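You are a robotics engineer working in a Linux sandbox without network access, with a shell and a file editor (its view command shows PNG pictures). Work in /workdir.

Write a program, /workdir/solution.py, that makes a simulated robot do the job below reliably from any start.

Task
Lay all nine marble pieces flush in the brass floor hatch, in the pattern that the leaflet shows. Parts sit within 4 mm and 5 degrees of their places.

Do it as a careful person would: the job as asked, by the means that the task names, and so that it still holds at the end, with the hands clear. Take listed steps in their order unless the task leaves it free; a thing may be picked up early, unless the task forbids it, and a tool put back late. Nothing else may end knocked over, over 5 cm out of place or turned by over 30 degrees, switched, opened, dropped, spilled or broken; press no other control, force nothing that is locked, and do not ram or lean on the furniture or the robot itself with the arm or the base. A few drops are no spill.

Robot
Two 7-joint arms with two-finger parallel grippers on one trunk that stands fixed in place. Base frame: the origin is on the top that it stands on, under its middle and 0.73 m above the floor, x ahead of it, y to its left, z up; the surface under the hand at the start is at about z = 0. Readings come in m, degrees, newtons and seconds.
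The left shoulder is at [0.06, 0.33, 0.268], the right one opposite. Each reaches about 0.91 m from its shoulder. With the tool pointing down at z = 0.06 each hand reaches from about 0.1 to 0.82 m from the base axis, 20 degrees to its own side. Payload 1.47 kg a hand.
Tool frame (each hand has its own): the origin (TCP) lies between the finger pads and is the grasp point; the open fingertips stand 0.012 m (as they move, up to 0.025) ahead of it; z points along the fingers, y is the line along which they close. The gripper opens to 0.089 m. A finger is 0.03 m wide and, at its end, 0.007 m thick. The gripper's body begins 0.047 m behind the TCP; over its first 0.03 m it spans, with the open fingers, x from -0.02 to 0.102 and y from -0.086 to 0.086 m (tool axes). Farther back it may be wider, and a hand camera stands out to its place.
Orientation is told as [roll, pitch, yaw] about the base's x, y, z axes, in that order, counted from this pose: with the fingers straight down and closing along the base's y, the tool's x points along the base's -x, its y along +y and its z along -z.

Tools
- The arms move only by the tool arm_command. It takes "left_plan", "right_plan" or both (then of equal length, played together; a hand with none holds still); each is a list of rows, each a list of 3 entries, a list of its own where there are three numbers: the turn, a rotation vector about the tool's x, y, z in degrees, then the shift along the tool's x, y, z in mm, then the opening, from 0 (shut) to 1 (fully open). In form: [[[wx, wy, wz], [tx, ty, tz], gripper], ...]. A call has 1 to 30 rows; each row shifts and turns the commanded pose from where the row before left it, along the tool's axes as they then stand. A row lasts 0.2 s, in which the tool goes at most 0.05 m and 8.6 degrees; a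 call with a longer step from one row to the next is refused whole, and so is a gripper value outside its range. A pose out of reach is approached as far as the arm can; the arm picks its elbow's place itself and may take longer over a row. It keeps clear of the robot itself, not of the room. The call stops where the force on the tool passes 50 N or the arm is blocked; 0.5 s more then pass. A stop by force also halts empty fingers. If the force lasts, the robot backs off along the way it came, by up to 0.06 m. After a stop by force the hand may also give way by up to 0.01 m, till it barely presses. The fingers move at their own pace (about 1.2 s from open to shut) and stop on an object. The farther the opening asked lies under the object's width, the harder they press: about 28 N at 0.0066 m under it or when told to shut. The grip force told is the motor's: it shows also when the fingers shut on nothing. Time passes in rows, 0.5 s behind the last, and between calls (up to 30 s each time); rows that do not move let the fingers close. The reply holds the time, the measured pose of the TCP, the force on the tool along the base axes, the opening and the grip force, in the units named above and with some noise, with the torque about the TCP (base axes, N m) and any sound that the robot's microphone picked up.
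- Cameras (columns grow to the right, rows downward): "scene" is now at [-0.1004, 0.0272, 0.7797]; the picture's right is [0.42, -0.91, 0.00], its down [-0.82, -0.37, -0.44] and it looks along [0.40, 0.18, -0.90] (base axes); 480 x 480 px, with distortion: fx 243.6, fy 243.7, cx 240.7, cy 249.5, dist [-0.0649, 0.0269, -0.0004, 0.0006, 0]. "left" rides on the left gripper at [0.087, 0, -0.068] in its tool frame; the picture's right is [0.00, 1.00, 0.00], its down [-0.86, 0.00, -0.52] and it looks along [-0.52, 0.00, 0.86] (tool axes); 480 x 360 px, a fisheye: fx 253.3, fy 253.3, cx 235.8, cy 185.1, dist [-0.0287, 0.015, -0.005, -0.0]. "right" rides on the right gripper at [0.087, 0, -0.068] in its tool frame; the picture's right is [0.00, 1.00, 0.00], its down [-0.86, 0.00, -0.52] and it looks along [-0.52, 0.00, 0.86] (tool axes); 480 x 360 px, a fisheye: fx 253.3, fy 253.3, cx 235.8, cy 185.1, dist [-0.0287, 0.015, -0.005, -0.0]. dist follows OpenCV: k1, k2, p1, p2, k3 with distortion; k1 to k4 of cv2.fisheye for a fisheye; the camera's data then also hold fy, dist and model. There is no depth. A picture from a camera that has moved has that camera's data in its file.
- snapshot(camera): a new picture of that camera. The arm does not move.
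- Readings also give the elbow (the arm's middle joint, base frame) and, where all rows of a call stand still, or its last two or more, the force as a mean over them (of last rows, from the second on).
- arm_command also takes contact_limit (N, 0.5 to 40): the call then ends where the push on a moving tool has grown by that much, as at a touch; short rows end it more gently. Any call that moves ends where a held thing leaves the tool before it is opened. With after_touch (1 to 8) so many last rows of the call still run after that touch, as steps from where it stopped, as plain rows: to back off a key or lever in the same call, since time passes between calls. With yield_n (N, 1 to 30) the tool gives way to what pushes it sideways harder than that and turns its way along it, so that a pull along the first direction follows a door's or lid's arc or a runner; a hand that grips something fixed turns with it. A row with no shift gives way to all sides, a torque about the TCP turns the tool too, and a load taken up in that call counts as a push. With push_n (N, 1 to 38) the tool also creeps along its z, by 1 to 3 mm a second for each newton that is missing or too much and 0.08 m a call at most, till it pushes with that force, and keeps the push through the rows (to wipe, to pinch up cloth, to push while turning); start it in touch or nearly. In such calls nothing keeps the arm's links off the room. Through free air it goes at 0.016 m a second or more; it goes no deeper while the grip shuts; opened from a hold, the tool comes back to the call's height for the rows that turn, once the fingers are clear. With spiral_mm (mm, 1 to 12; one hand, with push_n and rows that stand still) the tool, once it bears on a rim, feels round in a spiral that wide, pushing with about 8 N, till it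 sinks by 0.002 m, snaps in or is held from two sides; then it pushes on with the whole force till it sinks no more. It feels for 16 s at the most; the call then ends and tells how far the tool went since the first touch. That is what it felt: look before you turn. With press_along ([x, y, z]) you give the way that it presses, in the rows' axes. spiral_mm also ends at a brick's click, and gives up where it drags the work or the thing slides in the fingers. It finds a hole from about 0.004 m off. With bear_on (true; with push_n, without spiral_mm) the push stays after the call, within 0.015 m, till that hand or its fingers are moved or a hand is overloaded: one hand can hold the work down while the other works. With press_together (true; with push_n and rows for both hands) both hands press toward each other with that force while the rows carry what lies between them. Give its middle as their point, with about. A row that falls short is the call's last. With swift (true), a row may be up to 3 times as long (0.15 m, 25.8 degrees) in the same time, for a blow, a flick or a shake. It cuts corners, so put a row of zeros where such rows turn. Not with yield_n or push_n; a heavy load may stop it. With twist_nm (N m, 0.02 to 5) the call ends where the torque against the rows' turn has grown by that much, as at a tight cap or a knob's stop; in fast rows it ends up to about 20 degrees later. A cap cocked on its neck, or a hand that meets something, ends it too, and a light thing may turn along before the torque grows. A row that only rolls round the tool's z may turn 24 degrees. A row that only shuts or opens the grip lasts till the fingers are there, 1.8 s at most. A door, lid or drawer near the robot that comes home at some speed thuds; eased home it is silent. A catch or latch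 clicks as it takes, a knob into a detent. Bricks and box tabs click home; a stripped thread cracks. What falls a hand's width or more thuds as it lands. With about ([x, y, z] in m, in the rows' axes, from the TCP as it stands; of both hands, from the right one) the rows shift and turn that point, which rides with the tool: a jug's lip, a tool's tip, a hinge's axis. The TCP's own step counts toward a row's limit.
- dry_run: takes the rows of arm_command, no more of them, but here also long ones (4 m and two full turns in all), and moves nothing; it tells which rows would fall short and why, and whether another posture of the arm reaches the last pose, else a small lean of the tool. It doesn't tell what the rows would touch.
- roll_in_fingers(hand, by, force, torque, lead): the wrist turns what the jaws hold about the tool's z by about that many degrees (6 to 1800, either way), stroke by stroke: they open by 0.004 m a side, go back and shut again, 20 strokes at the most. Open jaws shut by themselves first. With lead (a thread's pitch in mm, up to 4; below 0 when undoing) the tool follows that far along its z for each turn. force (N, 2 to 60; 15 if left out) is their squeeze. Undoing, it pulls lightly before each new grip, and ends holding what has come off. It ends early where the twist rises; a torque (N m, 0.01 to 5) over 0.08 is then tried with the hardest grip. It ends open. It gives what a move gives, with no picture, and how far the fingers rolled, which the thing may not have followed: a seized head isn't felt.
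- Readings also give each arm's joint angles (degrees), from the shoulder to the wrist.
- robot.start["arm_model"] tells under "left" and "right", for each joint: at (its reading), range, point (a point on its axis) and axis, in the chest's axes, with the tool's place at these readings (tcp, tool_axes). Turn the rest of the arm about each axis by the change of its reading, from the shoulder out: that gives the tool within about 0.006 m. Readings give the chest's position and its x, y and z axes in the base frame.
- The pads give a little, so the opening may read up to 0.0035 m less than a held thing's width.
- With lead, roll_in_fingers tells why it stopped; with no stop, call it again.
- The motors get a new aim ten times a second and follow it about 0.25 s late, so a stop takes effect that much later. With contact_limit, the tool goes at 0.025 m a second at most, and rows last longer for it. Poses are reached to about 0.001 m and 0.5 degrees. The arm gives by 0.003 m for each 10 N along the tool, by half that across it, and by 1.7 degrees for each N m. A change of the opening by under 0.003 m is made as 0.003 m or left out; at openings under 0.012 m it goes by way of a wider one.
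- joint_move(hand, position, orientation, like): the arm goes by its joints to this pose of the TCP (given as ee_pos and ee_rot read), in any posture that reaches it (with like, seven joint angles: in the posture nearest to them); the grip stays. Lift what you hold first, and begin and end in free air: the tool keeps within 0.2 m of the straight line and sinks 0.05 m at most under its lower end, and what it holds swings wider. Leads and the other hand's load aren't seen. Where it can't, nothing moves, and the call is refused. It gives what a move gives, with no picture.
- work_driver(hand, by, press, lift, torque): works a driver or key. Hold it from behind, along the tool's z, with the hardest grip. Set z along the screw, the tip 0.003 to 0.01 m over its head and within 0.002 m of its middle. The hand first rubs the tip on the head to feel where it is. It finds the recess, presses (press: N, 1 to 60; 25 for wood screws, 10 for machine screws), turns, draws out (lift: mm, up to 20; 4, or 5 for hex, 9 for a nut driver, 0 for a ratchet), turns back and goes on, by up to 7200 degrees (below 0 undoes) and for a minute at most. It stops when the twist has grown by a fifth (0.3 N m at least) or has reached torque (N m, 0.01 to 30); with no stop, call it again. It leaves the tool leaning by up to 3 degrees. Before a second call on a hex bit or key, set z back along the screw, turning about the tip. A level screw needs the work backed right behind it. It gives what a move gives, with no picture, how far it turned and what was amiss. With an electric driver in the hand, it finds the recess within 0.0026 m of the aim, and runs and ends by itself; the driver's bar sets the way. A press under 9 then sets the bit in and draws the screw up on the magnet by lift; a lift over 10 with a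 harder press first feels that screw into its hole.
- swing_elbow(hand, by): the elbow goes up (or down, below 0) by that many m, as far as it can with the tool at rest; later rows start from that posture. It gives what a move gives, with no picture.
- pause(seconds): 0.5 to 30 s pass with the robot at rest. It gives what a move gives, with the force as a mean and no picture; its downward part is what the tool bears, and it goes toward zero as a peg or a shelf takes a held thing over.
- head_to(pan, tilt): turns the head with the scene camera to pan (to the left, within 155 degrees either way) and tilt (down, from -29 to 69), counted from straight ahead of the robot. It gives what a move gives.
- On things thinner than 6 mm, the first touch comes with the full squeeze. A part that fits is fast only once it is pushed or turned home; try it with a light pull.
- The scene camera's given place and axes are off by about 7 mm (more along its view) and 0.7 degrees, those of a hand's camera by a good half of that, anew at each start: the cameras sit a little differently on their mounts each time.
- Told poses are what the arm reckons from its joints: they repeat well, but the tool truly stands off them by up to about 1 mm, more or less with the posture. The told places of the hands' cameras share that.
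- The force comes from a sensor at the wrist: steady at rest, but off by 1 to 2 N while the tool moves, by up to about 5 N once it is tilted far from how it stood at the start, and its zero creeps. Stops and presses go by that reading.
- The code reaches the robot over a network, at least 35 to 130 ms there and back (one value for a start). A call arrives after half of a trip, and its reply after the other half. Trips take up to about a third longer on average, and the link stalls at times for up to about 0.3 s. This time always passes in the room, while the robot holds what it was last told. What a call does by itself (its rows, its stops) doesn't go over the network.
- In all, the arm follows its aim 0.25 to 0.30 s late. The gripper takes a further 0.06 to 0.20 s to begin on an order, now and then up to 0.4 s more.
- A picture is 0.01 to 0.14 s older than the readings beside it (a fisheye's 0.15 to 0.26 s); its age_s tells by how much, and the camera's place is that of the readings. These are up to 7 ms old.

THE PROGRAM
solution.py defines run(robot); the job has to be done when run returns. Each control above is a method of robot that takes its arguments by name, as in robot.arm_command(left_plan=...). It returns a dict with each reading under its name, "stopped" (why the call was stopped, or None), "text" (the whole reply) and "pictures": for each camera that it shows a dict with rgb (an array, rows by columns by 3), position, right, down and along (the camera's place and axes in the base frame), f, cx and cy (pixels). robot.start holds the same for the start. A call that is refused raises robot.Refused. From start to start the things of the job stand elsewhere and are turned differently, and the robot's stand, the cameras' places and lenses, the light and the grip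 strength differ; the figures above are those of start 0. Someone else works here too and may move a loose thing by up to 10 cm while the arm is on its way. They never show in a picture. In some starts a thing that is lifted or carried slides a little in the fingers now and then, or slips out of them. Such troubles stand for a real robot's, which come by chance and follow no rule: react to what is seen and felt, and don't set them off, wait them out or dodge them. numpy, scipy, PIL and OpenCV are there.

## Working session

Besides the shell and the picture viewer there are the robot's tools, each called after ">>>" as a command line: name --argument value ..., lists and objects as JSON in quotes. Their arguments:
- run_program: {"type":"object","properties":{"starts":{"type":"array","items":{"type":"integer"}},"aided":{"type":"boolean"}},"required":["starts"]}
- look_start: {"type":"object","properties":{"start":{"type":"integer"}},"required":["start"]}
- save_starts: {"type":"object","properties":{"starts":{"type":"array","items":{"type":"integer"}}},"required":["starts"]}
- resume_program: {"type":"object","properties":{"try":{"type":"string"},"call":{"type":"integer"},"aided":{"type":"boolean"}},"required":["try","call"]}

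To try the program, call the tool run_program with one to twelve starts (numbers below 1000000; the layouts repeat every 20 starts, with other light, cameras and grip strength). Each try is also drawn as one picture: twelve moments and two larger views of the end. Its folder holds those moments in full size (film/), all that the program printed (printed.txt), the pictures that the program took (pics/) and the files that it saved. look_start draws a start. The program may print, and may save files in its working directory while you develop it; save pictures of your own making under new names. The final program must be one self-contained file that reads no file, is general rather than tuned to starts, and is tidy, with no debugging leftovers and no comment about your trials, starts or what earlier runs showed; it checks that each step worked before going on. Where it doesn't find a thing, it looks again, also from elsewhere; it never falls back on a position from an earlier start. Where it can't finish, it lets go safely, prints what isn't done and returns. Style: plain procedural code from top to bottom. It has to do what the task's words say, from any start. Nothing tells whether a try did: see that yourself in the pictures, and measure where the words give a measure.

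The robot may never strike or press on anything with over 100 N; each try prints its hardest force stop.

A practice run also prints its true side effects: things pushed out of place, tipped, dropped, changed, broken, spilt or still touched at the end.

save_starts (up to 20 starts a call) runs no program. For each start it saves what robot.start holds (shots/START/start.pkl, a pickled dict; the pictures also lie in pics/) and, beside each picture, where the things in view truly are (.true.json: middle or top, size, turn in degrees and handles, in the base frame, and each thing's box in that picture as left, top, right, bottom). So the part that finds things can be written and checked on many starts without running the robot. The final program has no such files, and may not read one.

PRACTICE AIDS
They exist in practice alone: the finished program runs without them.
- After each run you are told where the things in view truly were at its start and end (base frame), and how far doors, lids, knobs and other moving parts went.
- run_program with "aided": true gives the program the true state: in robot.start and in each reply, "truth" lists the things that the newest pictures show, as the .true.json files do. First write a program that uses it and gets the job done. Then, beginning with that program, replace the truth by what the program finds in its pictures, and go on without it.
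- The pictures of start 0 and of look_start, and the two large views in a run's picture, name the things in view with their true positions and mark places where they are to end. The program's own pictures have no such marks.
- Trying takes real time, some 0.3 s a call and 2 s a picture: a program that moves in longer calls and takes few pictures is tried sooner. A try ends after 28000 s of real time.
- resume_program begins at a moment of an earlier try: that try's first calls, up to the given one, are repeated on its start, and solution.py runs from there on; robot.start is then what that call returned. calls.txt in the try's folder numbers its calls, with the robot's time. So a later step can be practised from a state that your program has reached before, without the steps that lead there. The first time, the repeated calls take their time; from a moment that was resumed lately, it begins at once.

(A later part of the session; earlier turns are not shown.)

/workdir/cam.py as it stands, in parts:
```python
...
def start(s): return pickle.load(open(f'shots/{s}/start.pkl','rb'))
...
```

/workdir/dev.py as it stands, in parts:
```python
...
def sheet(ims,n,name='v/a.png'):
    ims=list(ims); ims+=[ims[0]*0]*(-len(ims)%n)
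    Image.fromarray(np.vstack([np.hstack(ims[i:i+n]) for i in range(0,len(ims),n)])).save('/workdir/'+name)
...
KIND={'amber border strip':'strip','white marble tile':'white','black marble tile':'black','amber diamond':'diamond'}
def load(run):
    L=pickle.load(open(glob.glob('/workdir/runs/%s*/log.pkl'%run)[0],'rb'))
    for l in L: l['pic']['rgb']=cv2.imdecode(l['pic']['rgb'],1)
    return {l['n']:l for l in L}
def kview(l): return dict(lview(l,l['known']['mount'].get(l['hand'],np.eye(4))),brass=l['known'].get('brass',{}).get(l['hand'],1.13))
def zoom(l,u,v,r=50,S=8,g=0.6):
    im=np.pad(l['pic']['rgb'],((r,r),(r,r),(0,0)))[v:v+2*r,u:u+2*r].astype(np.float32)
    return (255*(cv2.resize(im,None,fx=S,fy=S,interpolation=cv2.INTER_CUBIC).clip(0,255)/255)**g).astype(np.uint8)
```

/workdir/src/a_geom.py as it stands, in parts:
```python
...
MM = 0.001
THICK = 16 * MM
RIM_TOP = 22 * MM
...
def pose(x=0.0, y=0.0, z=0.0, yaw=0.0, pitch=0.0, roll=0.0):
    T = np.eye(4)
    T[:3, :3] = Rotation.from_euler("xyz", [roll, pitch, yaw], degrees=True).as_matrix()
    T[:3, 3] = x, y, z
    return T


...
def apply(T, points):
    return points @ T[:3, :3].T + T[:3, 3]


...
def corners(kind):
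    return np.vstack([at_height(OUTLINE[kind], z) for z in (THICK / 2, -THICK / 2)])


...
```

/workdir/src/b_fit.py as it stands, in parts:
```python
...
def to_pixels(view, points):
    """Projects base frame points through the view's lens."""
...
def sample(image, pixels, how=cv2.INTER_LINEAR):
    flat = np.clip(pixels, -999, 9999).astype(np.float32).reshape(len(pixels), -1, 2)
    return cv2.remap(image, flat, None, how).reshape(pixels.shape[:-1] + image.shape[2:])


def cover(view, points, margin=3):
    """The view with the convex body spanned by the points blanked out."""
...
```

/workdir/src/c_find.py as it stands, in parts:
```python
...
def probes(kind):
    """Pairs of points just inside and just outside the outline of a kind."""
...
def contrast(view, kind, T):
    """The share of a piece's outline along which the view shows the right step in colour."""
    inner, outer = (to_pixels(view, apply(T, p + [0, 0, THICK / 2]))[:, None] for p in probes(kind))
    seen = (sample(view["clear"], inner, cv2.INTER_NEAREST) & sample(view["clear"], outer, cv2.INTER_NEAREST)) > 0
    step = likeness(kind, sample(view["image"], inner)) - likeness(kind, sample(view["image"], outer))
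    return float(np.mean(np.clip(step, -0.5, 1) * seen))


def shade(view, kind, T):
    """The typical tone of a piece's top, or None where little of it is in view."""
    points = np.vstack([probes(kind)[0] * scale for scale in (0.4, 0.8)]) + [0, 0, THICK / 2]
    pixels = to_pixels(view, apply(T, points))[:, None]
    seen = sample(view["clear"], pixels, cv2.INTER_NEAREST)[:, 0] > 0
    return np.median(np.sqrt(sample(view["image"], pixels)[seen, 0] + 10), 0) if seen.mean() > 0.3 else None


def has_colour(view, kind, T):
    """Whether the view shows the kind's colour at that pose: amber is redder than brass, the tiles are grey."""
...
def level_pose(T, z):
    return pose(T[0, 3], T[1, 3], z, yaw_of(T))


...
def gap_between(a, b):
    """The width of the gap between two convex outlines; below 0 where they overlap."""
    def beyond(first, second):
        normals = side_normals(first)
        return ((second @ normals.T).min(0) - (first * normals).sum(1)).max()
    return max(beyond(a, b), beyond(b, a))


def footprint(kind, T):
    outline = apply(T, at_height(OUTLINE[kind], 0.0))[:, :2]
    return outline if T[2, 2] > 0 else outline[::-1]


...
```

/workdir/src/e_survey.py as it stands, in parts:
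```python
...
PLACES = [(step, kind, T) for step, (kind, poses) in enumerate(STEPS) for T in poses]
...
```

```bash
cd /workdir; cat > t20.py <<'EOF'
from dev import *
import sys
L=load(sys.argv[1])
for n,l in L.items():
    if int(sys.argv[2])<=n<=int(sys.argv[3]):
        h=l['hand']; r=l['r']
        if h!='scene': print(n,h,r[h+'_ee_pos'],r[h+'_ee_rot'],r[h+'_joint angles'],r[h+'_elbow'])
EOF
python3 t20.py 018_start27 300 360; echo; python3 t20.py 018_start38 150 180; python3 - <<'EOF'
import pickle
s=pickle.load(open('/workdir/shots/0/start.pkl','rb'))
for j in s['arm_model']['right']['joints'] if 'joints' in s['arm_model']['right'] else s['arm_model']['right']: print(j)
EOF
cat > t21.py <<'EOF'
from dev import *
L=load('018_start20')
ims=[]
for n in (339,341,344,347,350,353,368,405):
    l=L[n]; v=kview(l); T=pose(0.2425,-0.0125,0.016,3.6)
    print(n,v['brass'],shade(v,'diamond',T),has_colour(v,'diamond',T),contrast(v,'diamond',T), (lambda t:None if t is None else t[0]/t[1])(shade(v,'diamond',T)))
    ims.append(l['pic']['rgb'])
sheet(ims,4)
EOF
python3 t21.py
```

```text
301 right [0.1895, -0.1153, 0.144] [0.1, 0.0, -149.0] [-3.1, -71.9, 56.9, 160.6, 53.3, 83.1, -17.8] [-0.2072, -0.2709, 0.3859]
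303 right [0.1719, -0.1135, 0.1006] [-4.7, 9.7, 152.1] [35.1, -49.4, 46.1, 173.0, 32.2, 47.0, 75.3] [-0.124, -0.413, 0.4862]
306 right [0.1497, -0.1437, 0.1392] [-0.1, 0.1, -166.4] [44.4, -57.5, 22.1, 172.3, 20.5, 64.5, 34.0] [-0.1121, -0.4701, 0.467]
308 right [0.1431, -0.1496, 0.0977] [-0.1, 0.2, 132.6] [41.1, -56.7, 33.3, 177.4, 32.2, 58.8, 90.3] [-0.125, -0.4531, 0.4661]
310 right [0.1435, -0.1491, 0.069] [0.2, -0.2, 162.7] [50.1, -45.6, 24.1, 180.4, 24.5, 45.4, 67.0] [-0.069, -0.4511, 0.5071]
315 right [0.1432, -0.1496, 0.139] [-0.1, 0.1, -77.1] [70.9, -57.5, -6.6, 174.0, -6.1, 63.5, -32.9] [-0.0062, -0.5388, 0.469]
317 right [0.142, -0.15, 0.0974] [0.2, -0.1, -137.6] [59.5, -51.6, 8.8, 178.8, 8.4, 53.0, 17.5] [-0.047, -0.4958, 0.491]
319 right [0.1423, -0.1495, 0.0684] [0.1, -0.1, -107.2] [53.7, -45.1, 19.4, 181.0, 19.5, 44.3, -19.3] [-0.056, -0.459, 0.51]
324 right [0.1427, -0.15, 0.1373] [0.1, 0.2, 12.2] [72.8, -57.7, -8.9, 174.2, -8.1, 63.5, -120.5] [0.003, -0.543, 0.468]
326 right [0.1418, -0.15, 0.1009] [-0.1, -0.1, -47.8] [61.9, -52.3, 5.3, 178.6, 5.0, 53.7, -70.1] [-0.0381, -0.504, 0.489]
328 right [0.1434, -0.1494, 0.0683] [0.2, 0.0, -17.2] [53.2, -45.4, 19.7, 181.1, 20.2, 44.1, -110.2] [-0.0581, -0.4589, 0.5089]
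344 right [0.1318, -0.1469, 0.1391] [-0.1, 0.1, -167.0] [7.7, -93.4, 53.8, 168.5, 55.0, 100.0, 4.1] [-0.237, -0.327, 0.281]
346 right [0.1317, -0.1448, 0.0975] [0.4, 0.2, 132.3] [46.2, -55.2, 30.9, 177.3, 29.8, 58.0, 95.6] [-0.1081, -0.4661, 0.4721]
348 right [0.1314, -0.1449, 0.0685] [-0.2, 0.0, 162.8] [54.3, -46.4, 24.0, 180.9, 24.5, 45.3, 70.9] [-0.062, -0.463, 0.5049]
353 right [0.1426, -0.149, 0.1381] [-0.1, 0.1, -77.4] [72.7, -57.6, -8.4, 174.0, -7.8, 63.5, -30.9] [0.0021, -0.5422, 0.4691]
355 right [0.1423, -0.1503, 0.0977] [0.0, 0.0, -137.5] [61.7, -51.9, 5.2, 179.0, 5.2, 52.9, 19.3] [-0.0379, -0.502, 0.4901]
357 right [0.143, -0.15, 0.0688] [0.0, 0.1, -107.5] [78.2, -46.0, -21.3, 181.1, -21.8, 44.9, 6.3] [0.0428, -0.5071, 0.5069]

153 left [0.2299, 0.3297, 0.1501] [-0.1, 0.0, -59.7] [-23.1, -73.7, 23.7, 174.9, 23.2, 78.4, 99.3] [-0.1777, 0.2059, 0.3959]
155 left [0.2308, 0.3297, 0.1107] [-0.2, -0.3, -120.1] [-11.8, -67.3, 16.6, 181.1, 16.9, 66.6, 47.7] [-0.183, 0.2639, 0.427]
157 left [0.2309, 0.3296, 0.1087] [-0.2, 0.0, -117.8] [-16.4, -68.8, 23.6, 181.0, 23.6, 68.1, 45.4] [-0.1792, 0.2383, 0.419]
162 left [0.2314, 0.3299, 0.15] [0.0, 0.0, 119.8] [8.8, -69.8, -9.2, 175.8, -9.0, 73.9, -52.2] [-0.1932, 0.3771, 0.418]
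164 left [0.2299, 0.3291, 0.1099] [0.1, -0.2, 60.3] [18.6, -70.3, -25.1, 180.9, -25.5, 69.5, -100.6] [-0.1791, 0.4339, 0.412]
166 left [0.2306, 0.3293, 0.0807] [0.2, 0.1, 90.0] [37.2, -81.0, -56.7, 180.9, -56.6, 80.6, -52.0] [-0.14, 0.5369, 0.342]
172 left [0.2307, 0.3589, 0.1501] [0.0, 0.2, -59.7] [14.5, -72.7, -24.4, 174.5, -24.0, 77.8, 132.5] [-0.1919, 0.4169, 0.401]
174 left [0.2304, 0.3595, 0.1099] [0.0, -0.3, -120.1] [23.1, -77.0, -42.5, 178.6, -42.0, 78.1, 81.9] [-0.1811, 0.4708, 0.3722]
176 left [0.2293, 0.3592, 0.0809] [0.1, 0.1, -89.9] [26.3, -79.8, -55.5, 181.1, -55.8, 79.1, 117.3] [-0.1749, 0.494, 0.3489]
at
range
point
axis
slides
tcp
tool_axes
339 1.158297 [13.097474 11.410843 10.039917] False 0.8920933604240417 1.1478095
341 1.158297 [12.885771 11.207038  9.792974] False 0.7321577668190002 1.1497928
344 1.158297 [12.600588 10.753765  9.147646] False 0.9576602578163147 1.1717373
347 1.158297 [13.720793 12.214588 11.138884] False 1.0 1.123312
350 1.158297 None False 0.0 None
353 1.158297 None False 0.0 None
368 1.158297 None False 0.0 None
405 1.1605574 [12.162411  9.354269  4.606848] True 1.0 1.3001989
```

View /workdir/v/a.png

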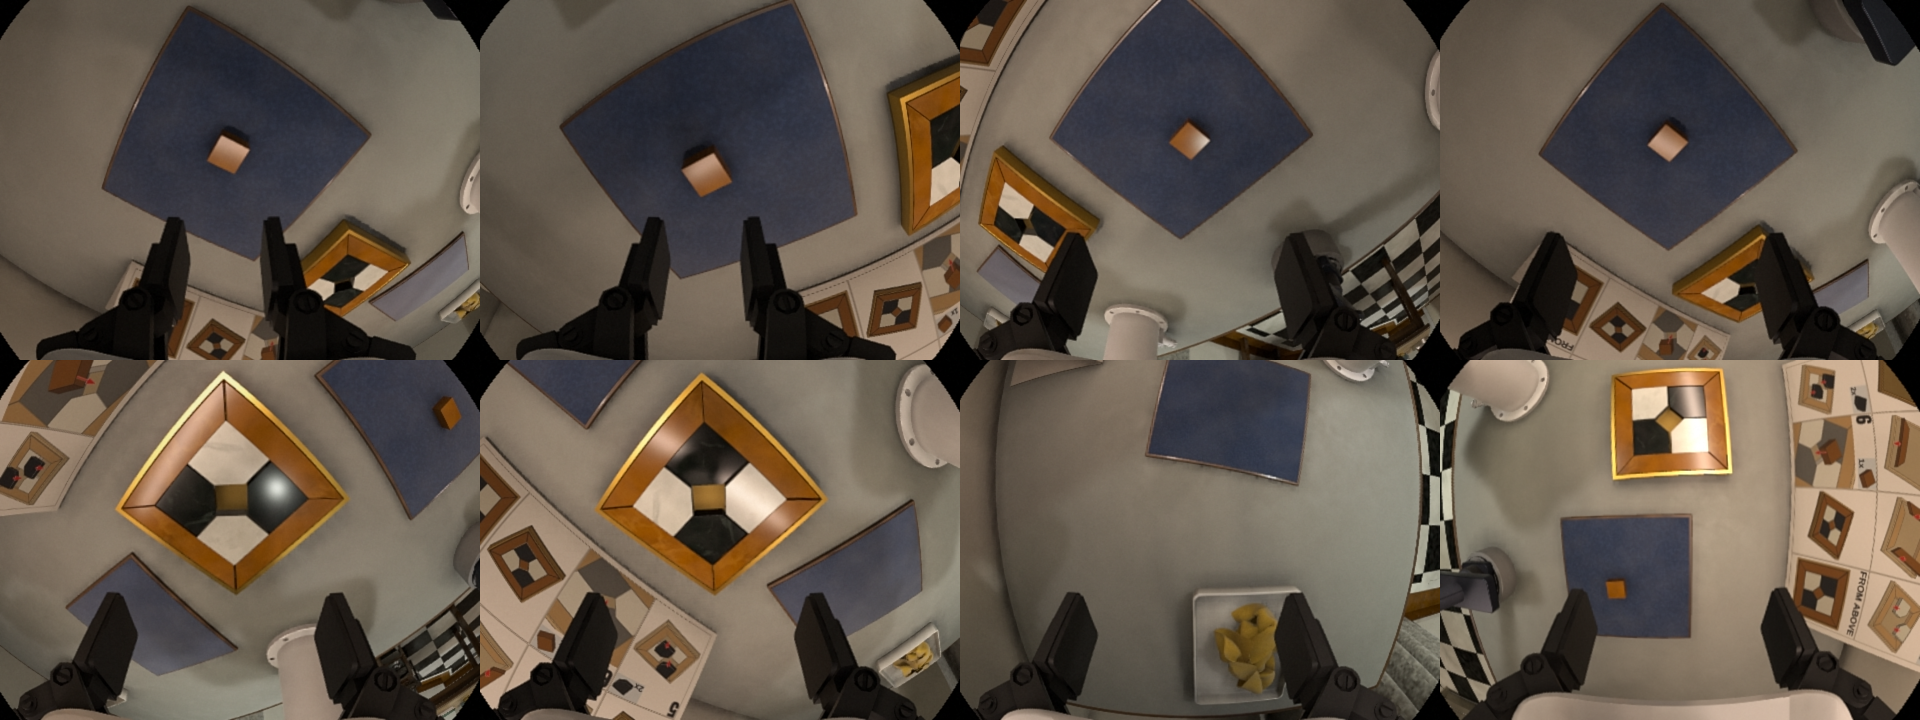

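```bash
cd /workdir; ./p 018 20 | grep -o "('leaflet[^)]*), [^)]*)" | uniq; ./q 018 25 55 64; ./q 018 26 124 132; ./q 018 26 333 345;  ./q 018 27 378 389; ./q 018 31 383 395; ./q 018 35 150 162;  ./q 018 35 316 325; W=200 ./q 018 34 0 66 | grep calib; ./q 018 38 355 375
```

```text
('leaflet', (0.553, 0.169, 0.133), -92.0, 0)
('leaflet', (0.604, 0.139, 0.133), -90.0, 0)
#55 note_pieces ((view49, view52, view55)) -> None ((white, [339.3 -31.8 16.4|y-62.4]), (white, [226.6 -55.0 14.4|y-36.7]), (black, [194.8 -191.8 12.5|y123.1 r-9.4 p4.5]), (black, [394.5 -195.2 16.4|y41.3]), (diamond, [306.6 -105.
#55 best_plan ((5, 6, 7, 8), (0, 1)) -> (7, left, [0.0 0.0 23.9|y0.0], 1) 
#59 sight_piece ((view59), 7) -> True ([296.0 378.9 15.3|y-75.7], 0.8386)
#61 sight_piece ((view59, view61), 7) -> True ([295.6 379.0 16.6|y-75.6], 0.7995)
#63 note_pieces ((view63), arr) -> None ((white, [339.3 -31.8 16.4|y-62.4]), (white, [226.6 -55.0 14.4|y-36.7]), (black, [194.8 -191.8 12.5|y123.1 r-9.4 p4.5]), (black, [394.5 -195.2 16.4|y41.3]), (diamond, [306.6 -105.5 15.2|y-0.
#63 sight_piece ((view59, view61, view63), 7) -> False ([302.8 352.4 16.2|y-75.6], 0.5925)
#63 pick (left, 7, [0.0 0.0 23.9|y0.0]) -> None 
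#63 advance () -> None ====================
#63 best_plan ((5, 6, 7, 8), (0, 1)) -> (8, left, [0.0 0.0 23.9|y180.0], 1) 
   #125 TRUTH [('strip', (0.421, 0.168, 0.014), 90.0, 0)]
#125 sight_piece ((view125), 6) -> True ([229.7 422.3 15.9|y-92.6], 0.7258)
#127 sight_piece ((view125, view127), 6) -> True ([229.7 422.6 16.1|y-92.6], 0.7922)
#129 sight_piece ((view125, view127, view129), 6) -> True ([229.6 422.6 16.0|y-92.7], 0.8311)
#130 creep (left, ([229.6 422.6 53.9|y-92.7]), 4, 0.015) -> False [-127.7 255.6 56.3|y-92.4 r0.0 p-0.1] w0.0340[0.0, -0.2, 0.4]
#131 pick (left, 6, [0.0 0.0 23.9|y0.0]) -> None 
#131 advance () -> None ====================
#131 best_plan ((5, 6), (2, 3)) -> (6, left, [0.0 0.0 23.9|y180.0], 3) 
   #336 TRUTH [('black', (0.382, 0.193, 0.014), 1.0, 0)]
#336 sight_piece ((view336), 0) -> True ([303.6 -38.9 20.6|y5.5], 0.852)
#338 note_pieces ((view338), arr) -> None ()
#338 sight_piece ((view336, view338), 0) -> False ([294.3 106.3 13.5|y2.0], 0.6016)
#338 pick (right, 0, [0.0 0.0 23.9|y0.0]) -> None 
#338 advance () -> None ====================
#344 note_pieces ((view341, view344), arr) -> None ((diamond, [304.8 -37.9 17.1|y6.0]))
#344 search (diamond) -> None 
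#344 best_plan ((0), (8)) -> (0, right, [0.0 0.0 23.9|y90.0], 8) 
   #380 TRUTH [('black', (0.326, 0.19, 0.014), 1.0, 0)]
#380 sight_piece ((view380), 0) -> True ([305.8 -53.3 17.6|y-1.0], 0.9105)
#382 note_pieces ((view382), arr) -> None ()
#382 sight_piece ((view380, view382), 0) -> False ([364.5 90.3 8.8|y29.4], 0.4647)
#382 pick (right, 0, [0.0 0.0 23.9|y0.0]) -> None 
#382 advance () -> None ====================
#388 note_pieces ((view385, view388), arr) -> None ((diamond, [306.6 -52.6 16.8|y-0.4]))
#388 search (diamond) -> None 
#388 best_plan ((0), (8)) -> (0, right, [0.0 0.0 23.9|y90.0], 8) 
   #384 TRUTH [('black', (0.341, 0.18, 0.014), -11.0, 0)]
#384 sight_piece ((view384), 0) -> True ([211.0 4.5 19.6|y-9.9], 0.8563)
#386 sight_piece ((view384, view386), 0) -> True ([212.2 5.2 16.4|y-10.2], 0.823)
#388 note_pieces ((view388), arr) -> None ()
#388 sight_piece ((view384, view386, view388), 0) -> False ([240.0 124.5 13.7|y37.9], 0.4821)
#388 pick (right, 0, [0.0 0.0 23.9|y0.0]) -> None 
#388 advance () -> None ====================
#394 note_pieces ((view391, view394), arr) -> None ((diamond, [212.4 4.7 15.9|y-10.5]))
#394 search (diamond) -> None 
#394 best_plan ((0), (8)) -> (0, right, [0.0 0.0 23.9|y180.0], 8) 
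   #151 TRUTH [('strip', (0.3, 0.278, 0.014), -180.0, 0)]
#151 sight_piece ((view151), 4) -> True ([198.1 484.2 9.6|y109.8], 0.8166)
#153 sight_piece ((view151, view153), 4) -> True ([200.1 484.3 15.3|y110.1 r-13.5 p5.3], 0.8496)
   #155 TRUTH [('strip', (0.132, 0.488, 0.008), 102.0, 0)]
#155 note_pieces ((view155), arr) -> None ((white, [229.7 14.3 15.0|y62.9]), (white, [398.7 73.7 15.7|y-147.7]), (black, [204.1 -93.7 8.2|y82.4]), (diamond, [294.4 -6.7 14.8|y62.1]))
#155 sight_piece ((view151, view153, view155), 4) -> False ([137.5 483.9 18.1|y102.7 r12.5 p2.3], 0.9041)
#155 pick (left, 4, [0.0 0.0 23.9|y0.0]) -> None 
#155 advance () -> None ====================
#161 note_pieces ((view158, view161), arr) -> None ((white, [229.7 14.3 15.0|y62.9]), (white, [398.7 73.7 15.7|y-147.7]), (black, [204.1 -93.7 8.2|y82.4]), (diamond, [294.4 -6.7 14.8|y62.1]), (strip, [132.6 487.7 8.0|y102.1]))
#161 search (strip) -> None 
#161 best_plan ((4), (3)) -> (4, left, [0.0 0.0 23.9|y180.0], 3) 
#324 note_pieces ((view318, view321, view324)) -> None ((black, [204.1 -93.7 8.2|y82.4]), (diamond, [294.4 -6.7 14.8|y62.1]), (black, [389.1 -53.3 15.3|y43.3]))
#324 search (black) -> None 
#324 best_plan ((0, 2), (6, 7)) -> (0, right, [0.0 0.0 21.9|y180.0], 6) 
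#22 calibrate (right) -> True ({left:[0.0 0.0 0.0|y0.0], right:[3.7 0.4 4.9|y0.0 r-0.5 p-0.0]}, [343.4 173.2 22.0|y-2.0], [498.2 179.9 -0.0|y8.1])
#48 calibrate (left) -> False ({left:[2.8 0.5 7.6|y0.1 r-0.1 p-0.1], right:[3.7 0.4 4.9|y0.0 r-0.5 p-0.0]}, [341.9 170.4 22.0|y-2.6], [496.5 182.8 0.0|y7.1])
   #356 TRUTH [('diamond', (0.309, 0.134, 0.05), 132.0, 0)]
#356 sight_held (view356, diamond, [0.2 0.0 24.0|y0.0 r0.0 p-0.3]) -> [0.6 1.4 24.8|y-0.0 r0.1 p-2.1] 
#356 follow_hatch (view356) -> True [308.3 132.1 21.8|y-3.4]
   #358 TRUTH [('diamond', (0.309, 0.133, 0.035), 132.0, 2)]
#358 sight_held (view358, diamond, [0.6 1.4 24.8|y-0.0 r0.1 p-2.1]) -> [0.6 1.1 24.3|y0.0 r0.1 p-2.0] 
#358 follow_hatch (view358) -> True [308.5 131.9 21.7|y-3.4]
      w [-2.0 -0.5 35.9|y-134.9 r0.3 p2.1] [0.3, -0.4, 0.0, 0.07, 0.06, 0.01]
   #360 arm_command right [0.3071, 0.1326, 0.0535] w 0.0263 F [0.3, -0.9, 0.6] TOUCH
#360 creep (right, ([306.6 131.8 48.9|y-138.4 r0.1 p2.0])) -> False [-1.4 0.6 31.5|y-135.4 r-0.1 p2.3] w0.0263[0.3, -0.9, 0.6]
      w [-1.5 0.7 31.5|y-134.6 r0.1 p2.0] [0.5, -0.2, 3.3, 0.15, -0.04, 0.01]
      w [-1.5 1.1 31.5|y-135.0 r0.1 p2.2] [-1.3, -1.9, 7.4, 0.07, 0.01, 0.01]
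      w [-1.3 1.5 31.5|y-135.1 r0.1 p2.4] [-1.8, -4.1, 12.9, 0.07, -0.02, -0.01]
#363 seat (right, diamond, [306.6 131.8 48.9|y-138.4 r0.1 p2.0]) -> False 
   #366 TRUTH [('black', (0.336, 0.155, 0.014), -4.0, 0), ('diamond', (0.31, 0.133, 0.034), 131.0, 2)]
#366 sight_held (view366, diamond, [0.6 1.1 24.3|y0.0 r0.1 p-2.0]) -> [0.7 1.4 24.6|y0.1 r0.1 p-1.8] 
#366 follow_hatch (view366) -> True [308.5 131.8 21.5|y-3.4]
      w [-2.4 0.3 35.1|y-135.1 r0.1 p2.0] [0.3, -0.6, 0.0, 0.09, 0.04, 0.01]
#368 creep (right, ([306.4 131.8 48.9|y-138.4 r0.1 p1.8])) -> True [-2.2 -0.9 27.2|y-135.1 r0.0 p1.5] w0.0263[0.3, -0.5, 0.0]
      w [-2.3 -1.0 27.2|y-135.1 r0.1 p2.0] [0.4, -0.6, 0.1, 0.08, 0.05, 0.01]
#369 seat (right, diamond, [306.4 131.8 48.9|y-138.4 r0.1 p1.8]) -> True 
#374 creep (right, ([308.5 131.8 64.2|y-138.5], [308.5 131.8 54.2|y-138.5]), 4, 0.005) -> True [0.2 -0.1 32.6|y-134.9 r-0.1 p0.0] w0.0000[0.2, -0.5, 0.3]
#375 creep (right, ([308.5 131.8 42.7|y-138.5]), 10) -> True [0.5 0.2 23.3|y-135.4 r0.0 p-0.1] w0.0000[-1.0, -2.7, 6.5]
```

```bash
cd /workdir; W=200 ./q 018 34 60 80 | grep calib; ls runs | tr '\n' ' '; cat > t22.py <<'EOF'
from dev import *
import os
from multiprocessing import Pool
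def pts(view,kind,T):
    points = np.vstack([probes(kind)[0] * scale for scale in (0.4, 0.8)]) + [0, 0, THICK / 2]
    pixels = to_pixels(view, apply(T, points))[:, None]
    seen = sample(view["clear"], pixels, cv2.INTER_NEAREST)[:, 0] > 0
    return sample(view['image'],pixels)[seen,0] if seen.mean()>0.3 else None
def job(run):
    out=[]
    try: L=load(run)
    except Exception as e: return out
    rng=np.random.default_rng(0)
    for n,l in L.items():
        if not l.get('truth') or l['hand']=='scene' or l['tag']=='calibrate': continue
        v=kview(l); med=np.median(v['image'][v['clear']>0]); medc=np.median(v['image'][v['clear']>0],0)
        P=[(KIND[t['name']],pose(*t['centre'],t['yaw']),t) for t in l['truth'] if t['name'] in KIND]
        heldp=[(k,T) for k,T,t in P if T[2,3]>0.025]
        for k,T in heldp: v=cover(v,apply(T,corners(k)))
        for k,T,t in P:
            if T[2,3]<0.025 and t['tilt']<20:
                p=pts(v,k,T)
                if p is not None: out.append((k,k,run,n,p,med,medc,v['brass'],T,np.linalg.norm(v['pose'][:3,3]-T[:3,3])))
        H=l['known']['hatch']
        for _,k,T in PLACES:
            T=level_pose(H,RIM_TOP)@T
            if not any(gap_between(footprint(k,T),footprint(kk,TT))<-2*MM for kk,TT,t in P):
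                p=pts(v,k,T)
                if p is not None: out.append(('empty',k,run,n,p,med,medc,v['brass'],T,np.linalg.norm(v['pose'][:3,3]-T[:3,3])))
    return out
runs=[r for r in sorted(os.listdir('runs')) if r[:3]>='012' and os.path.exists('runs/%s/log.pkl'%r)]
with Pool(2) as p: D=sum(p.map(job,runs),[])
pickle.dump(D,open('col.pkl','wb')); print(len(D),len(runs))
EOF
time python3 t22.py; python3 -c "import matplotlib; print(matplotlib.__version__)"
```

```text
#67 calibrate (left) -> True ({left:[3.2 1.2 9.4|y0.0 r-0.2 p0.1], right:[3.7 0.4 4.9|y0.0 r-0.5 p-0.0]}, [343.2 172.1 22.0|y-2.5], [495.2 184.6 0.0|y7.3])
002_start1 003_start8 004_start8 005_start1 006_start16 007_start16 008_start16 009_start16 010_start16 011_start16 011_start2 011_start3 012_start16 013_start16 013_start3 014_start16 015_start13 015_start19 015_start3 015_start8 016_start13 017_start10 017_start17 017_start8 017_start9 018_start20 018_start24 018_start25 018_start26 018_start27 018_start31 018_start32 018_start34 018_start35 018_start38 8243 22
real	0m15.480s
user	0m26.784s
sys	0m2.270s
Traceback (most recent call last):
  File "<string>", line 1, in <module>
    import matplotlib; print(matplotlib.__version__)
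    ^^^^^^^^^^^^^^^^^
ModuleNotFoundError: No module named 'matplotlib'
```

```bash
cd /workdir; cat > t23.py <<'EOF'
import pickle,numpy as np,cv2
D=pickle.load(open('col.pkl','rb'))
col={'strip':(230,120,0),'diamond':(255,0,0),'white':(0,160,255),'black':(0,0,0),'empty':(0,190,0)}
def plot(fn,xr,yr,title,W=640):
    im=np.full((W,W,3),255,np.uint8)
    for t in np.linspace(0,1,11):
        x=int(t*(W-1)); cv2.line(im,(x,0),(x,W),(225,225,225)); cv2.line(im,(0,x),(W,x),(225,225,225))
        cv2.putText(im,'%.2f'%(xr[0]+t*(xr[1]-xr[0])),(x,W-3),0,.35,(0,0,0)); cv2.putText(im,'%.2f'%(yr[1]-t*(yr[1]-yr[0])),(0,x),0,.35,(0,0,0))
    for order in ('white','black','strip','empty','diamond'):
      for d in D:
        if d[0]!=order: continue
        x,y=fn(d)
        cv2.circle(im,(int(np.clip((x-xr[0])/(xr[1]-xr[0]),0,1)*(W-1)),int(np.clip((yr[1]-y)/(yr[1]-yr[0]),0,1)*(W-1))),1,col[d[0]],-1)
    cv2.putText(im,title,(60,20),0,.5,(0,0,0)); return im
def tone(d): return np.median(np.sqrt(d[4]+10),0)
def a(d):
    t=tone(d); return t[0]-t[1],t[1]-t[2]
def b(d):
    t=tone(d); m=np.sqrt(d[6]+10); t=t/m*m.mean(); return t[0]-t[1],t[1]-t[2]
def c(d):
    t=np.sqrt(d[4]+10).mean(1); m=np.sqrt(d[5]+10); return np.median(t)/m, np.percentile(t,15)/m
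from PIL import Image
Image.fromarray(np.hstack([plot(a,(-1,4),(-1,7),'R-G, G-B'),plot(b,(-1,4),(-1,7),'balanced'),plot(c,(0,2),(0,2),'median, p15')])).save('v/a.png')
EOF
python3 t23.py
```

```text
(no output)
```

View /workdir/v/a.png

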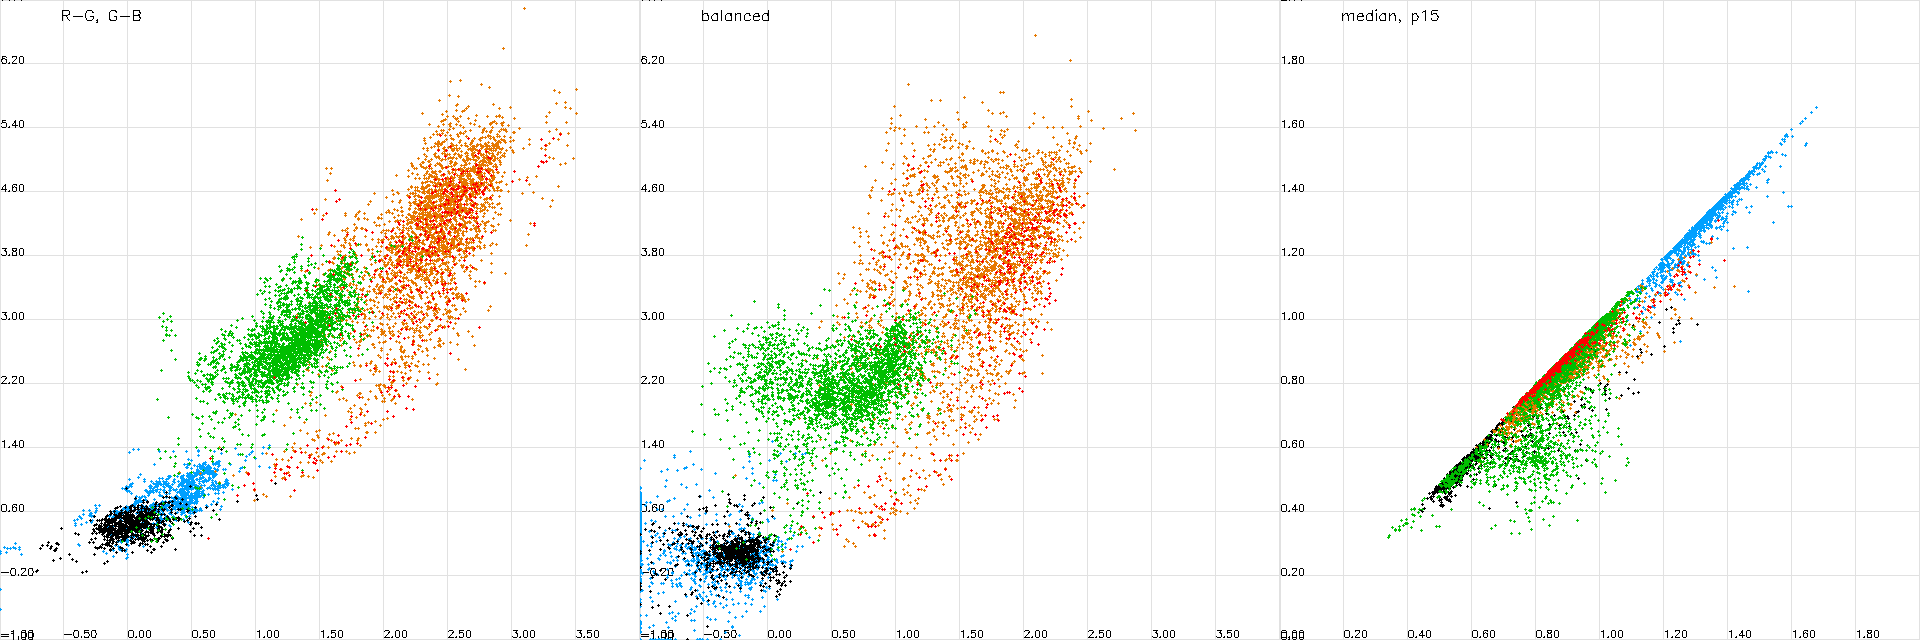

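```bash
cd /workdir; cat > t24.py <<'EOF'
import pickle,numpy as np,collections
D=pickle.load(open('col.pkl','rb'))
def old(d,kind):
    t=np.median(np.sqrt(d[4]+10),0)
    if kind in('strip','diamond'): return t[0]/t[1]>d[7]+0.045
    return np.ptp(t)<2.4 and (t.mean()>0.85*np.sqrt(d[5]+10))==(kind=='white')
def mk(a,b,c,th,pc):
    def new(d,kind):
        T=np.sqrt(d[4]+10); r,g,bl=np.median(T,0)
        if kind in('strip','diamond'):
            over=r-g*d[7]
            return over>0.045*g or (r-g*d[7]/1.13>max(a,b+c*(g-bl)))
        return np.ptp([r,g,bl])<2.4 and (np.percentile(T.mean(1),pc)>th*np.sqrt(d[5]+10))==(kind=='white')
    return new
def ev(f):
    out=''
    for kind in('strip','white','black'):
        c=collections.defaultdict(list)
        for d in D:
            if d[0]=='empty' and (d[1] in('strip','diamond'))!=(kind=='strip'): continue
            c[d[0]].append(f(d,kind))
        out+=' |'+kind+': '+' '.join('%s %d/%d'%(k[:3],(len(v)-sum(v)) if (k==kind or kind=='strip' and k=='diamond') else sum(v),len(v)) for k,v in sorted(c.items()))
    return out
print('old',ev(old))
for p in [(0.8,0,0.75,1.0,15),(0.7,0.1,0.6,1.0,20),(0.6,0.2,0.5,0.95,15),(0.7,0.3,0.5,1.05,15),(0.5,0.3,0.45,0.95,10),(0.5,0.2,0.55,1.0,10)]: print(p,ev(mk(*p)))
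f=mk(0.7,0.1,0.6,1.0,15)
for d in D:
    if d[0] in('strip','diamond','white','black') and not f(d,d[0]): print(d[0],d[2],d[3],np.round(np.median(np.sqrt(d[4]+10),0),1),round(float(d[7]),3),round(float(np.sqrt(d[5]+10)),1),np.round(d[8][:3,3],3),round(d[9],2),len(d[4]))
EOF
python3 t24.py | cut -c1-330 | head -90
```

```text
old  |strip: bla 0/867 dia 51/511 emp 176/1148 str 117/3037 whi 0/1045 |white: bla 69/867 dia 18/511 emp 2/1635 str 21/3037 whi 3/1045 |black: bla 69/867 dia 0/511 emp 15/1635 str 0/3037 whi 0/1045
(0.8, 0, 0.75, 1.0, 15)  |strip: bla 0/867 dia 1/511 emp 181/1148 str 2/3037 whi 0/1045 |white: bla 2/867 dia 17/511 emp 0/1635 str 13/3037 whi 10/1045 |black: bla 2/867 dia 1/511 emp 17/1635 str 8/3037 whi 7/1045
(0.7, 0.1, 0.6, 1.0, 20)  |strip: bla 0/867 dia 1/511 emp 184/1148 str 0/3037 whi 4/1045 |white: bla 9/867 dia 17/511 emp 0/1635 str 14/3037 whi 6/1045 |black: bla 9/867 dia 1/511 emp 17/1635 str 7/3037 whi 3/1045
(0.6, 0.2, 0.5, 0.95, 15)  |strip: bla 1/867 dia 0/511 emp 190/1148 str 0/3037 whi 9/1045 |white: bla 10/867 dia 17/511 emp 0/1635 str 15/3037 whi 5/1045 |black: bla 10/867 dia 1/511 emp 17/1635 str 6/3037 whi 2/1045
(0.7, 0.3, 0.5, 1.05, 15)  |strip: bla 0/867 dia 1/511 emp 182/1148 str 0/3037 whi 4/1045 |white: bla 0/867 dia 17/511 emp 0/1635 str 9/3037 whi 22/1045 |black: bla 0/867 dia 1/511 emp 17/1635 str 12/3037 whi 19/1045
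(0.5, 0.3, 0.45, 0.95, 10)  |strip: bla 13/867 dia 0/511 emp 192/1148 str 0/3037 whi 21/1045 |white: bla 2/867 dia 17/511 emp 0/1635 str 13/3037 whi 8/1045 |black: bla 2/867 dia 1/511 emp 17/1635 str 8/3037 whi 5/1045
(0.5, 0.2, 0.55, 1.0, 10)  |strip: bla 15/867 dia 0/511 emp 183/1148 str 0/3037 whi 40/1045 |white: bla 0/867 dia 17/511 emp 0/1635 str 10/3037 whi 13/1045 |black: bla 0/867 dia 1/511 emp 17/1635 str 11/3037 whi 10/1045
diamond 014_start16 236 [10.8 10.2  9.9] 1.13 9.8 [ 0.313 -0.159  0.016] 0.22 24
white 015_start19 313 [13.8 13.4 12.7] 1.134 12.2 [0.274 0.191 0.014] 0.16 33
white 015_start19 315 [13.8 13.4 12.7] 1.134 12.2 [0.274 0.191 0.014] 0.15 30
white 015_start19 317 [13.4 13.  12.4] 1.134 12.0 [0.274 0.191 0.014] 0.15 30
white 015_start19 468 [12.3 11.8 11. ] 1.134 11.3 [0.274 0.19  0.014] 0.15 33
white 015_start19 483 [11.9 11.4 10.6] 1.134 11.0 [0.274 0.19  0.014] 0.15 33
white 017_start17 192 [13.2 12.8 11.9] 1.129 10.1 [0.414 0.001 0.015] 0.3 42
white 017_start17 230 [9.7 9.4 8.7] 1.129 8.2 [0.414 0.001 0.015] 0.16 42
black 018_start27 31 [13.2 12.9 12.4] 1.11 10.4 [ 0.393 -0.11   0.016] 0.35 42
white 018_start31 408 [15.6 14.5 13.1] 1.176 11.6 [0.332 0.129 0.014] 0.15 39
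black 018_start31 410 [15.4 14.4 13.7] 1.176 12.0 [0.281 0.138 0.014] 0.16 16
white 018_start31 410 [16.1 15.  13.6] 1.176 12.0 [0.332 0.129 0.014] 0.14 34
white 018_start31 426 [15.8 14.7 13.3] 1.176 11.7 [0.332 0.129 0.014] 0.21 42
```

```bash
cd /workdir; ./q 018 25 366 404; python3 t20.py 018_start26 124 140; cat > t21.py <<'EOF'
from dev import *
L=load('018_start25')
ns=[n for n in L if n>372]
print(ns)
ims=[]
for n in ns:
    l=L[n]; v=kview(l); t=[t for t in l['truth'] if t['name']=='amber diamond'][0]
    u=to_pixels(v,np.array(t['centre'])).astype(int)
    ims.append(zoom(l,u[0],u[1],60,4,0.8))
sheet(ims,4)
EOF
python3 t21.py
```

```text
#366 press_home (right, 6) -> True 
#366 snug (right, 6) -> True 
#366 lay (right, black, [-0.3 0.0 21.3|y0.0], 6) -> None (1, 0, 2, 3, 5, 4, 7, 6)
#366 advance () -> None ====================
#366 best_plan ((0), (8)) -> (0, right, [0.0 0.0 23.9|y0.0], 8) 
   #369 TRUTH [('black', (0.337, 0.131, 0.014), -5.0, 0)]
#369 sight_piece ((view369), 0) -> True ([304.9 -105.6 17.8|y0.1], 0.9154)
#371 sight_piece ((view369, view371), 0) -> True ([305.2 -105.2 16.4|y0.5], 0.8737)
#373 sight_piece ((view369, view371, view373), 0) -> True ([305.4 -105.3 16.3|y0.4], 0.8703)
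#374 creep (right, ([305.4 -105.3 53.9|y0.4]), 4, 0.015) -> True [14.4 -211.6 32.1|y5.8 r-0.1 p0.0] w0.0360[-0.1, -0.3, 0.5]
#375 creep (right, ([305.4 -105.3 39.9|y0.4])) -> True [14.9 -213.0 18.7|y5.8 r-0.1 p0.0] w0.0360[-0.2, -0.2, 0.3]
#377 pick (right, 0, [0.0 0.0 23.9|y0.0]) -> [0.3 0.0 24.8|y0.0] 
   #380 TRUTH [('diamond', (0.31, 0.108, 0.051), 130.0, 0)]
#380 sight_held (view380, diamond, [0.3 0.0 24.8|y0.0]) -> [-0.0 -0.2 25.4|y0.0 r-0.0 p-1.4] 
#380 follow_hatch (view380) -> True [310.0 107.7 21.6|y-5.2]
   #382 TRUTH [('diamond', (0.31, 0.108, 0.035), 130.0, 2)]
#382 sight_held (view382, diamond, [-0.0 -0.2 25.4|y0.0 r-0.0 p-1.4]) -> [0.1 0.1 25.5|y0.1 r-0.1 p-1.4] 
#382 follow_hatch (view382) -> True [310.0 107.5 21.3|y-5.2]
      w [-0.1 -0.9 36.4|y-135.0 r-0.1 p1.4] [-0.4, -0.1, 0.3, -0.01, -0.07, 0.0]
#384 creep (right, ([309.4 107.1 48.8|y-140.2 r-0.1 p1.4])) -> True [-0.5 -0.3 26.5|y-135.1 r-0.1 p1.4] w0.0264[-0.2, 0.0, 0.1]
      w [-0.5 0.0 26.9|y-135.0 r-0.1 p1.4] [-0.3, 0.0, 0.1, 0.0, -0.04, 0.0]
#385 seat (right, diamond, [309.4 107.1 48.8|y-140.2 r-0.1 p1.4]) -> True 
#390 creep (right, ([310.0 107.5 64.2|y-140.3], [310.0 107.5 54.2|y-140.3]), 4, 0.005) -> True [0.3 0.2 31.7|y-135.1 r-0.1 p-0.2] w0.0000[-0.1, 0.0, 0.6]
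#391 creep (right, ([310.0 107.5 42.7|y-140.3]), 10) -> True [0.8 0.5 23.9|y-135.1] w0.0000[-2.0, -2.9, 7.4]
#392 press_home (right, 8) -> True 
#392 snug (right, 8) -> True 
#392 lay (right, diamond, [0.3 0.0 24.8|y0.0], 8) -> None (1, 0, 2, 3, 5, 4, 7, 6, 8)
#392 advance () -> None ====================
   #395 TRUTH [('black', (0.338, 0.131, 0.014), -6.0, 0), ('diamond', (0.309, 0.107, 0.014), 132.0, 0)]
#401 follow_hatch (view401) -> True [310.3 107.6 21.9|y-5.5]
#401 inspect () -> None (1, 0, 2, 3, 5, 4, 7, 6, 8)
#404 raise_elbow (right) -> None [-47.4, -36.1, -7.1, 136.8, -4.3, 79.4, -142.7]
All nine pieces are laid.
END calls 404 real 779 laid [1, 0, 2, 3, 5, 4, 7, 6, 8]
125 left [0.2289, 0.4234, 0.1516] [0.0, 0.2, -62.1] [-54.7, -65.6, 26.5, 171.8, 25.0, 72.8, 67.0] [-0.0638, 0.1149, 0.4322]
127 left [0.23, 0.4226, 0.1097] [0.1, -0.1, -122.9] [-40.5, -56.9, 15.9, 178.0, 15.6, 58.8, 17.2] [-0.096, 0.1781, 0.4701]
129 left [0.2298, 0.4224, 0.0807] [-0.1, -0.2, -92.7] [-43.9, -51.7, 24.0, 180.6, 24.2, 51.4, 43.1] [-0.0689, 0.176, 0.487]
134 left [0.2295, 0.4226, 0.1499] [-0.4, -0.1, 117.2] [-14.5, -62.5, -15.1, 173.2, -14.4, 68.6, -79.1] [-0.1719, 0.2839, 0.448]
136 left [0.2295, 0.4226, 0.1096] [0.1, 0.4, 57.5] [-3.8, -60.7, -32.0, 176.7, -30.8, 63.9, -128.5] [-0.1749, 0.342, 0.4502]
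138 left [0.2301, 0.4227, 0.0803] [-0.2, -0.2, 87.3] [-10.4, -53.1, -28.5, 180.5, -28.8, 52.4, -102.7] [-0.148, 0.317, 0.4809]
[373, 380, 382, 395, 398, 401]
```

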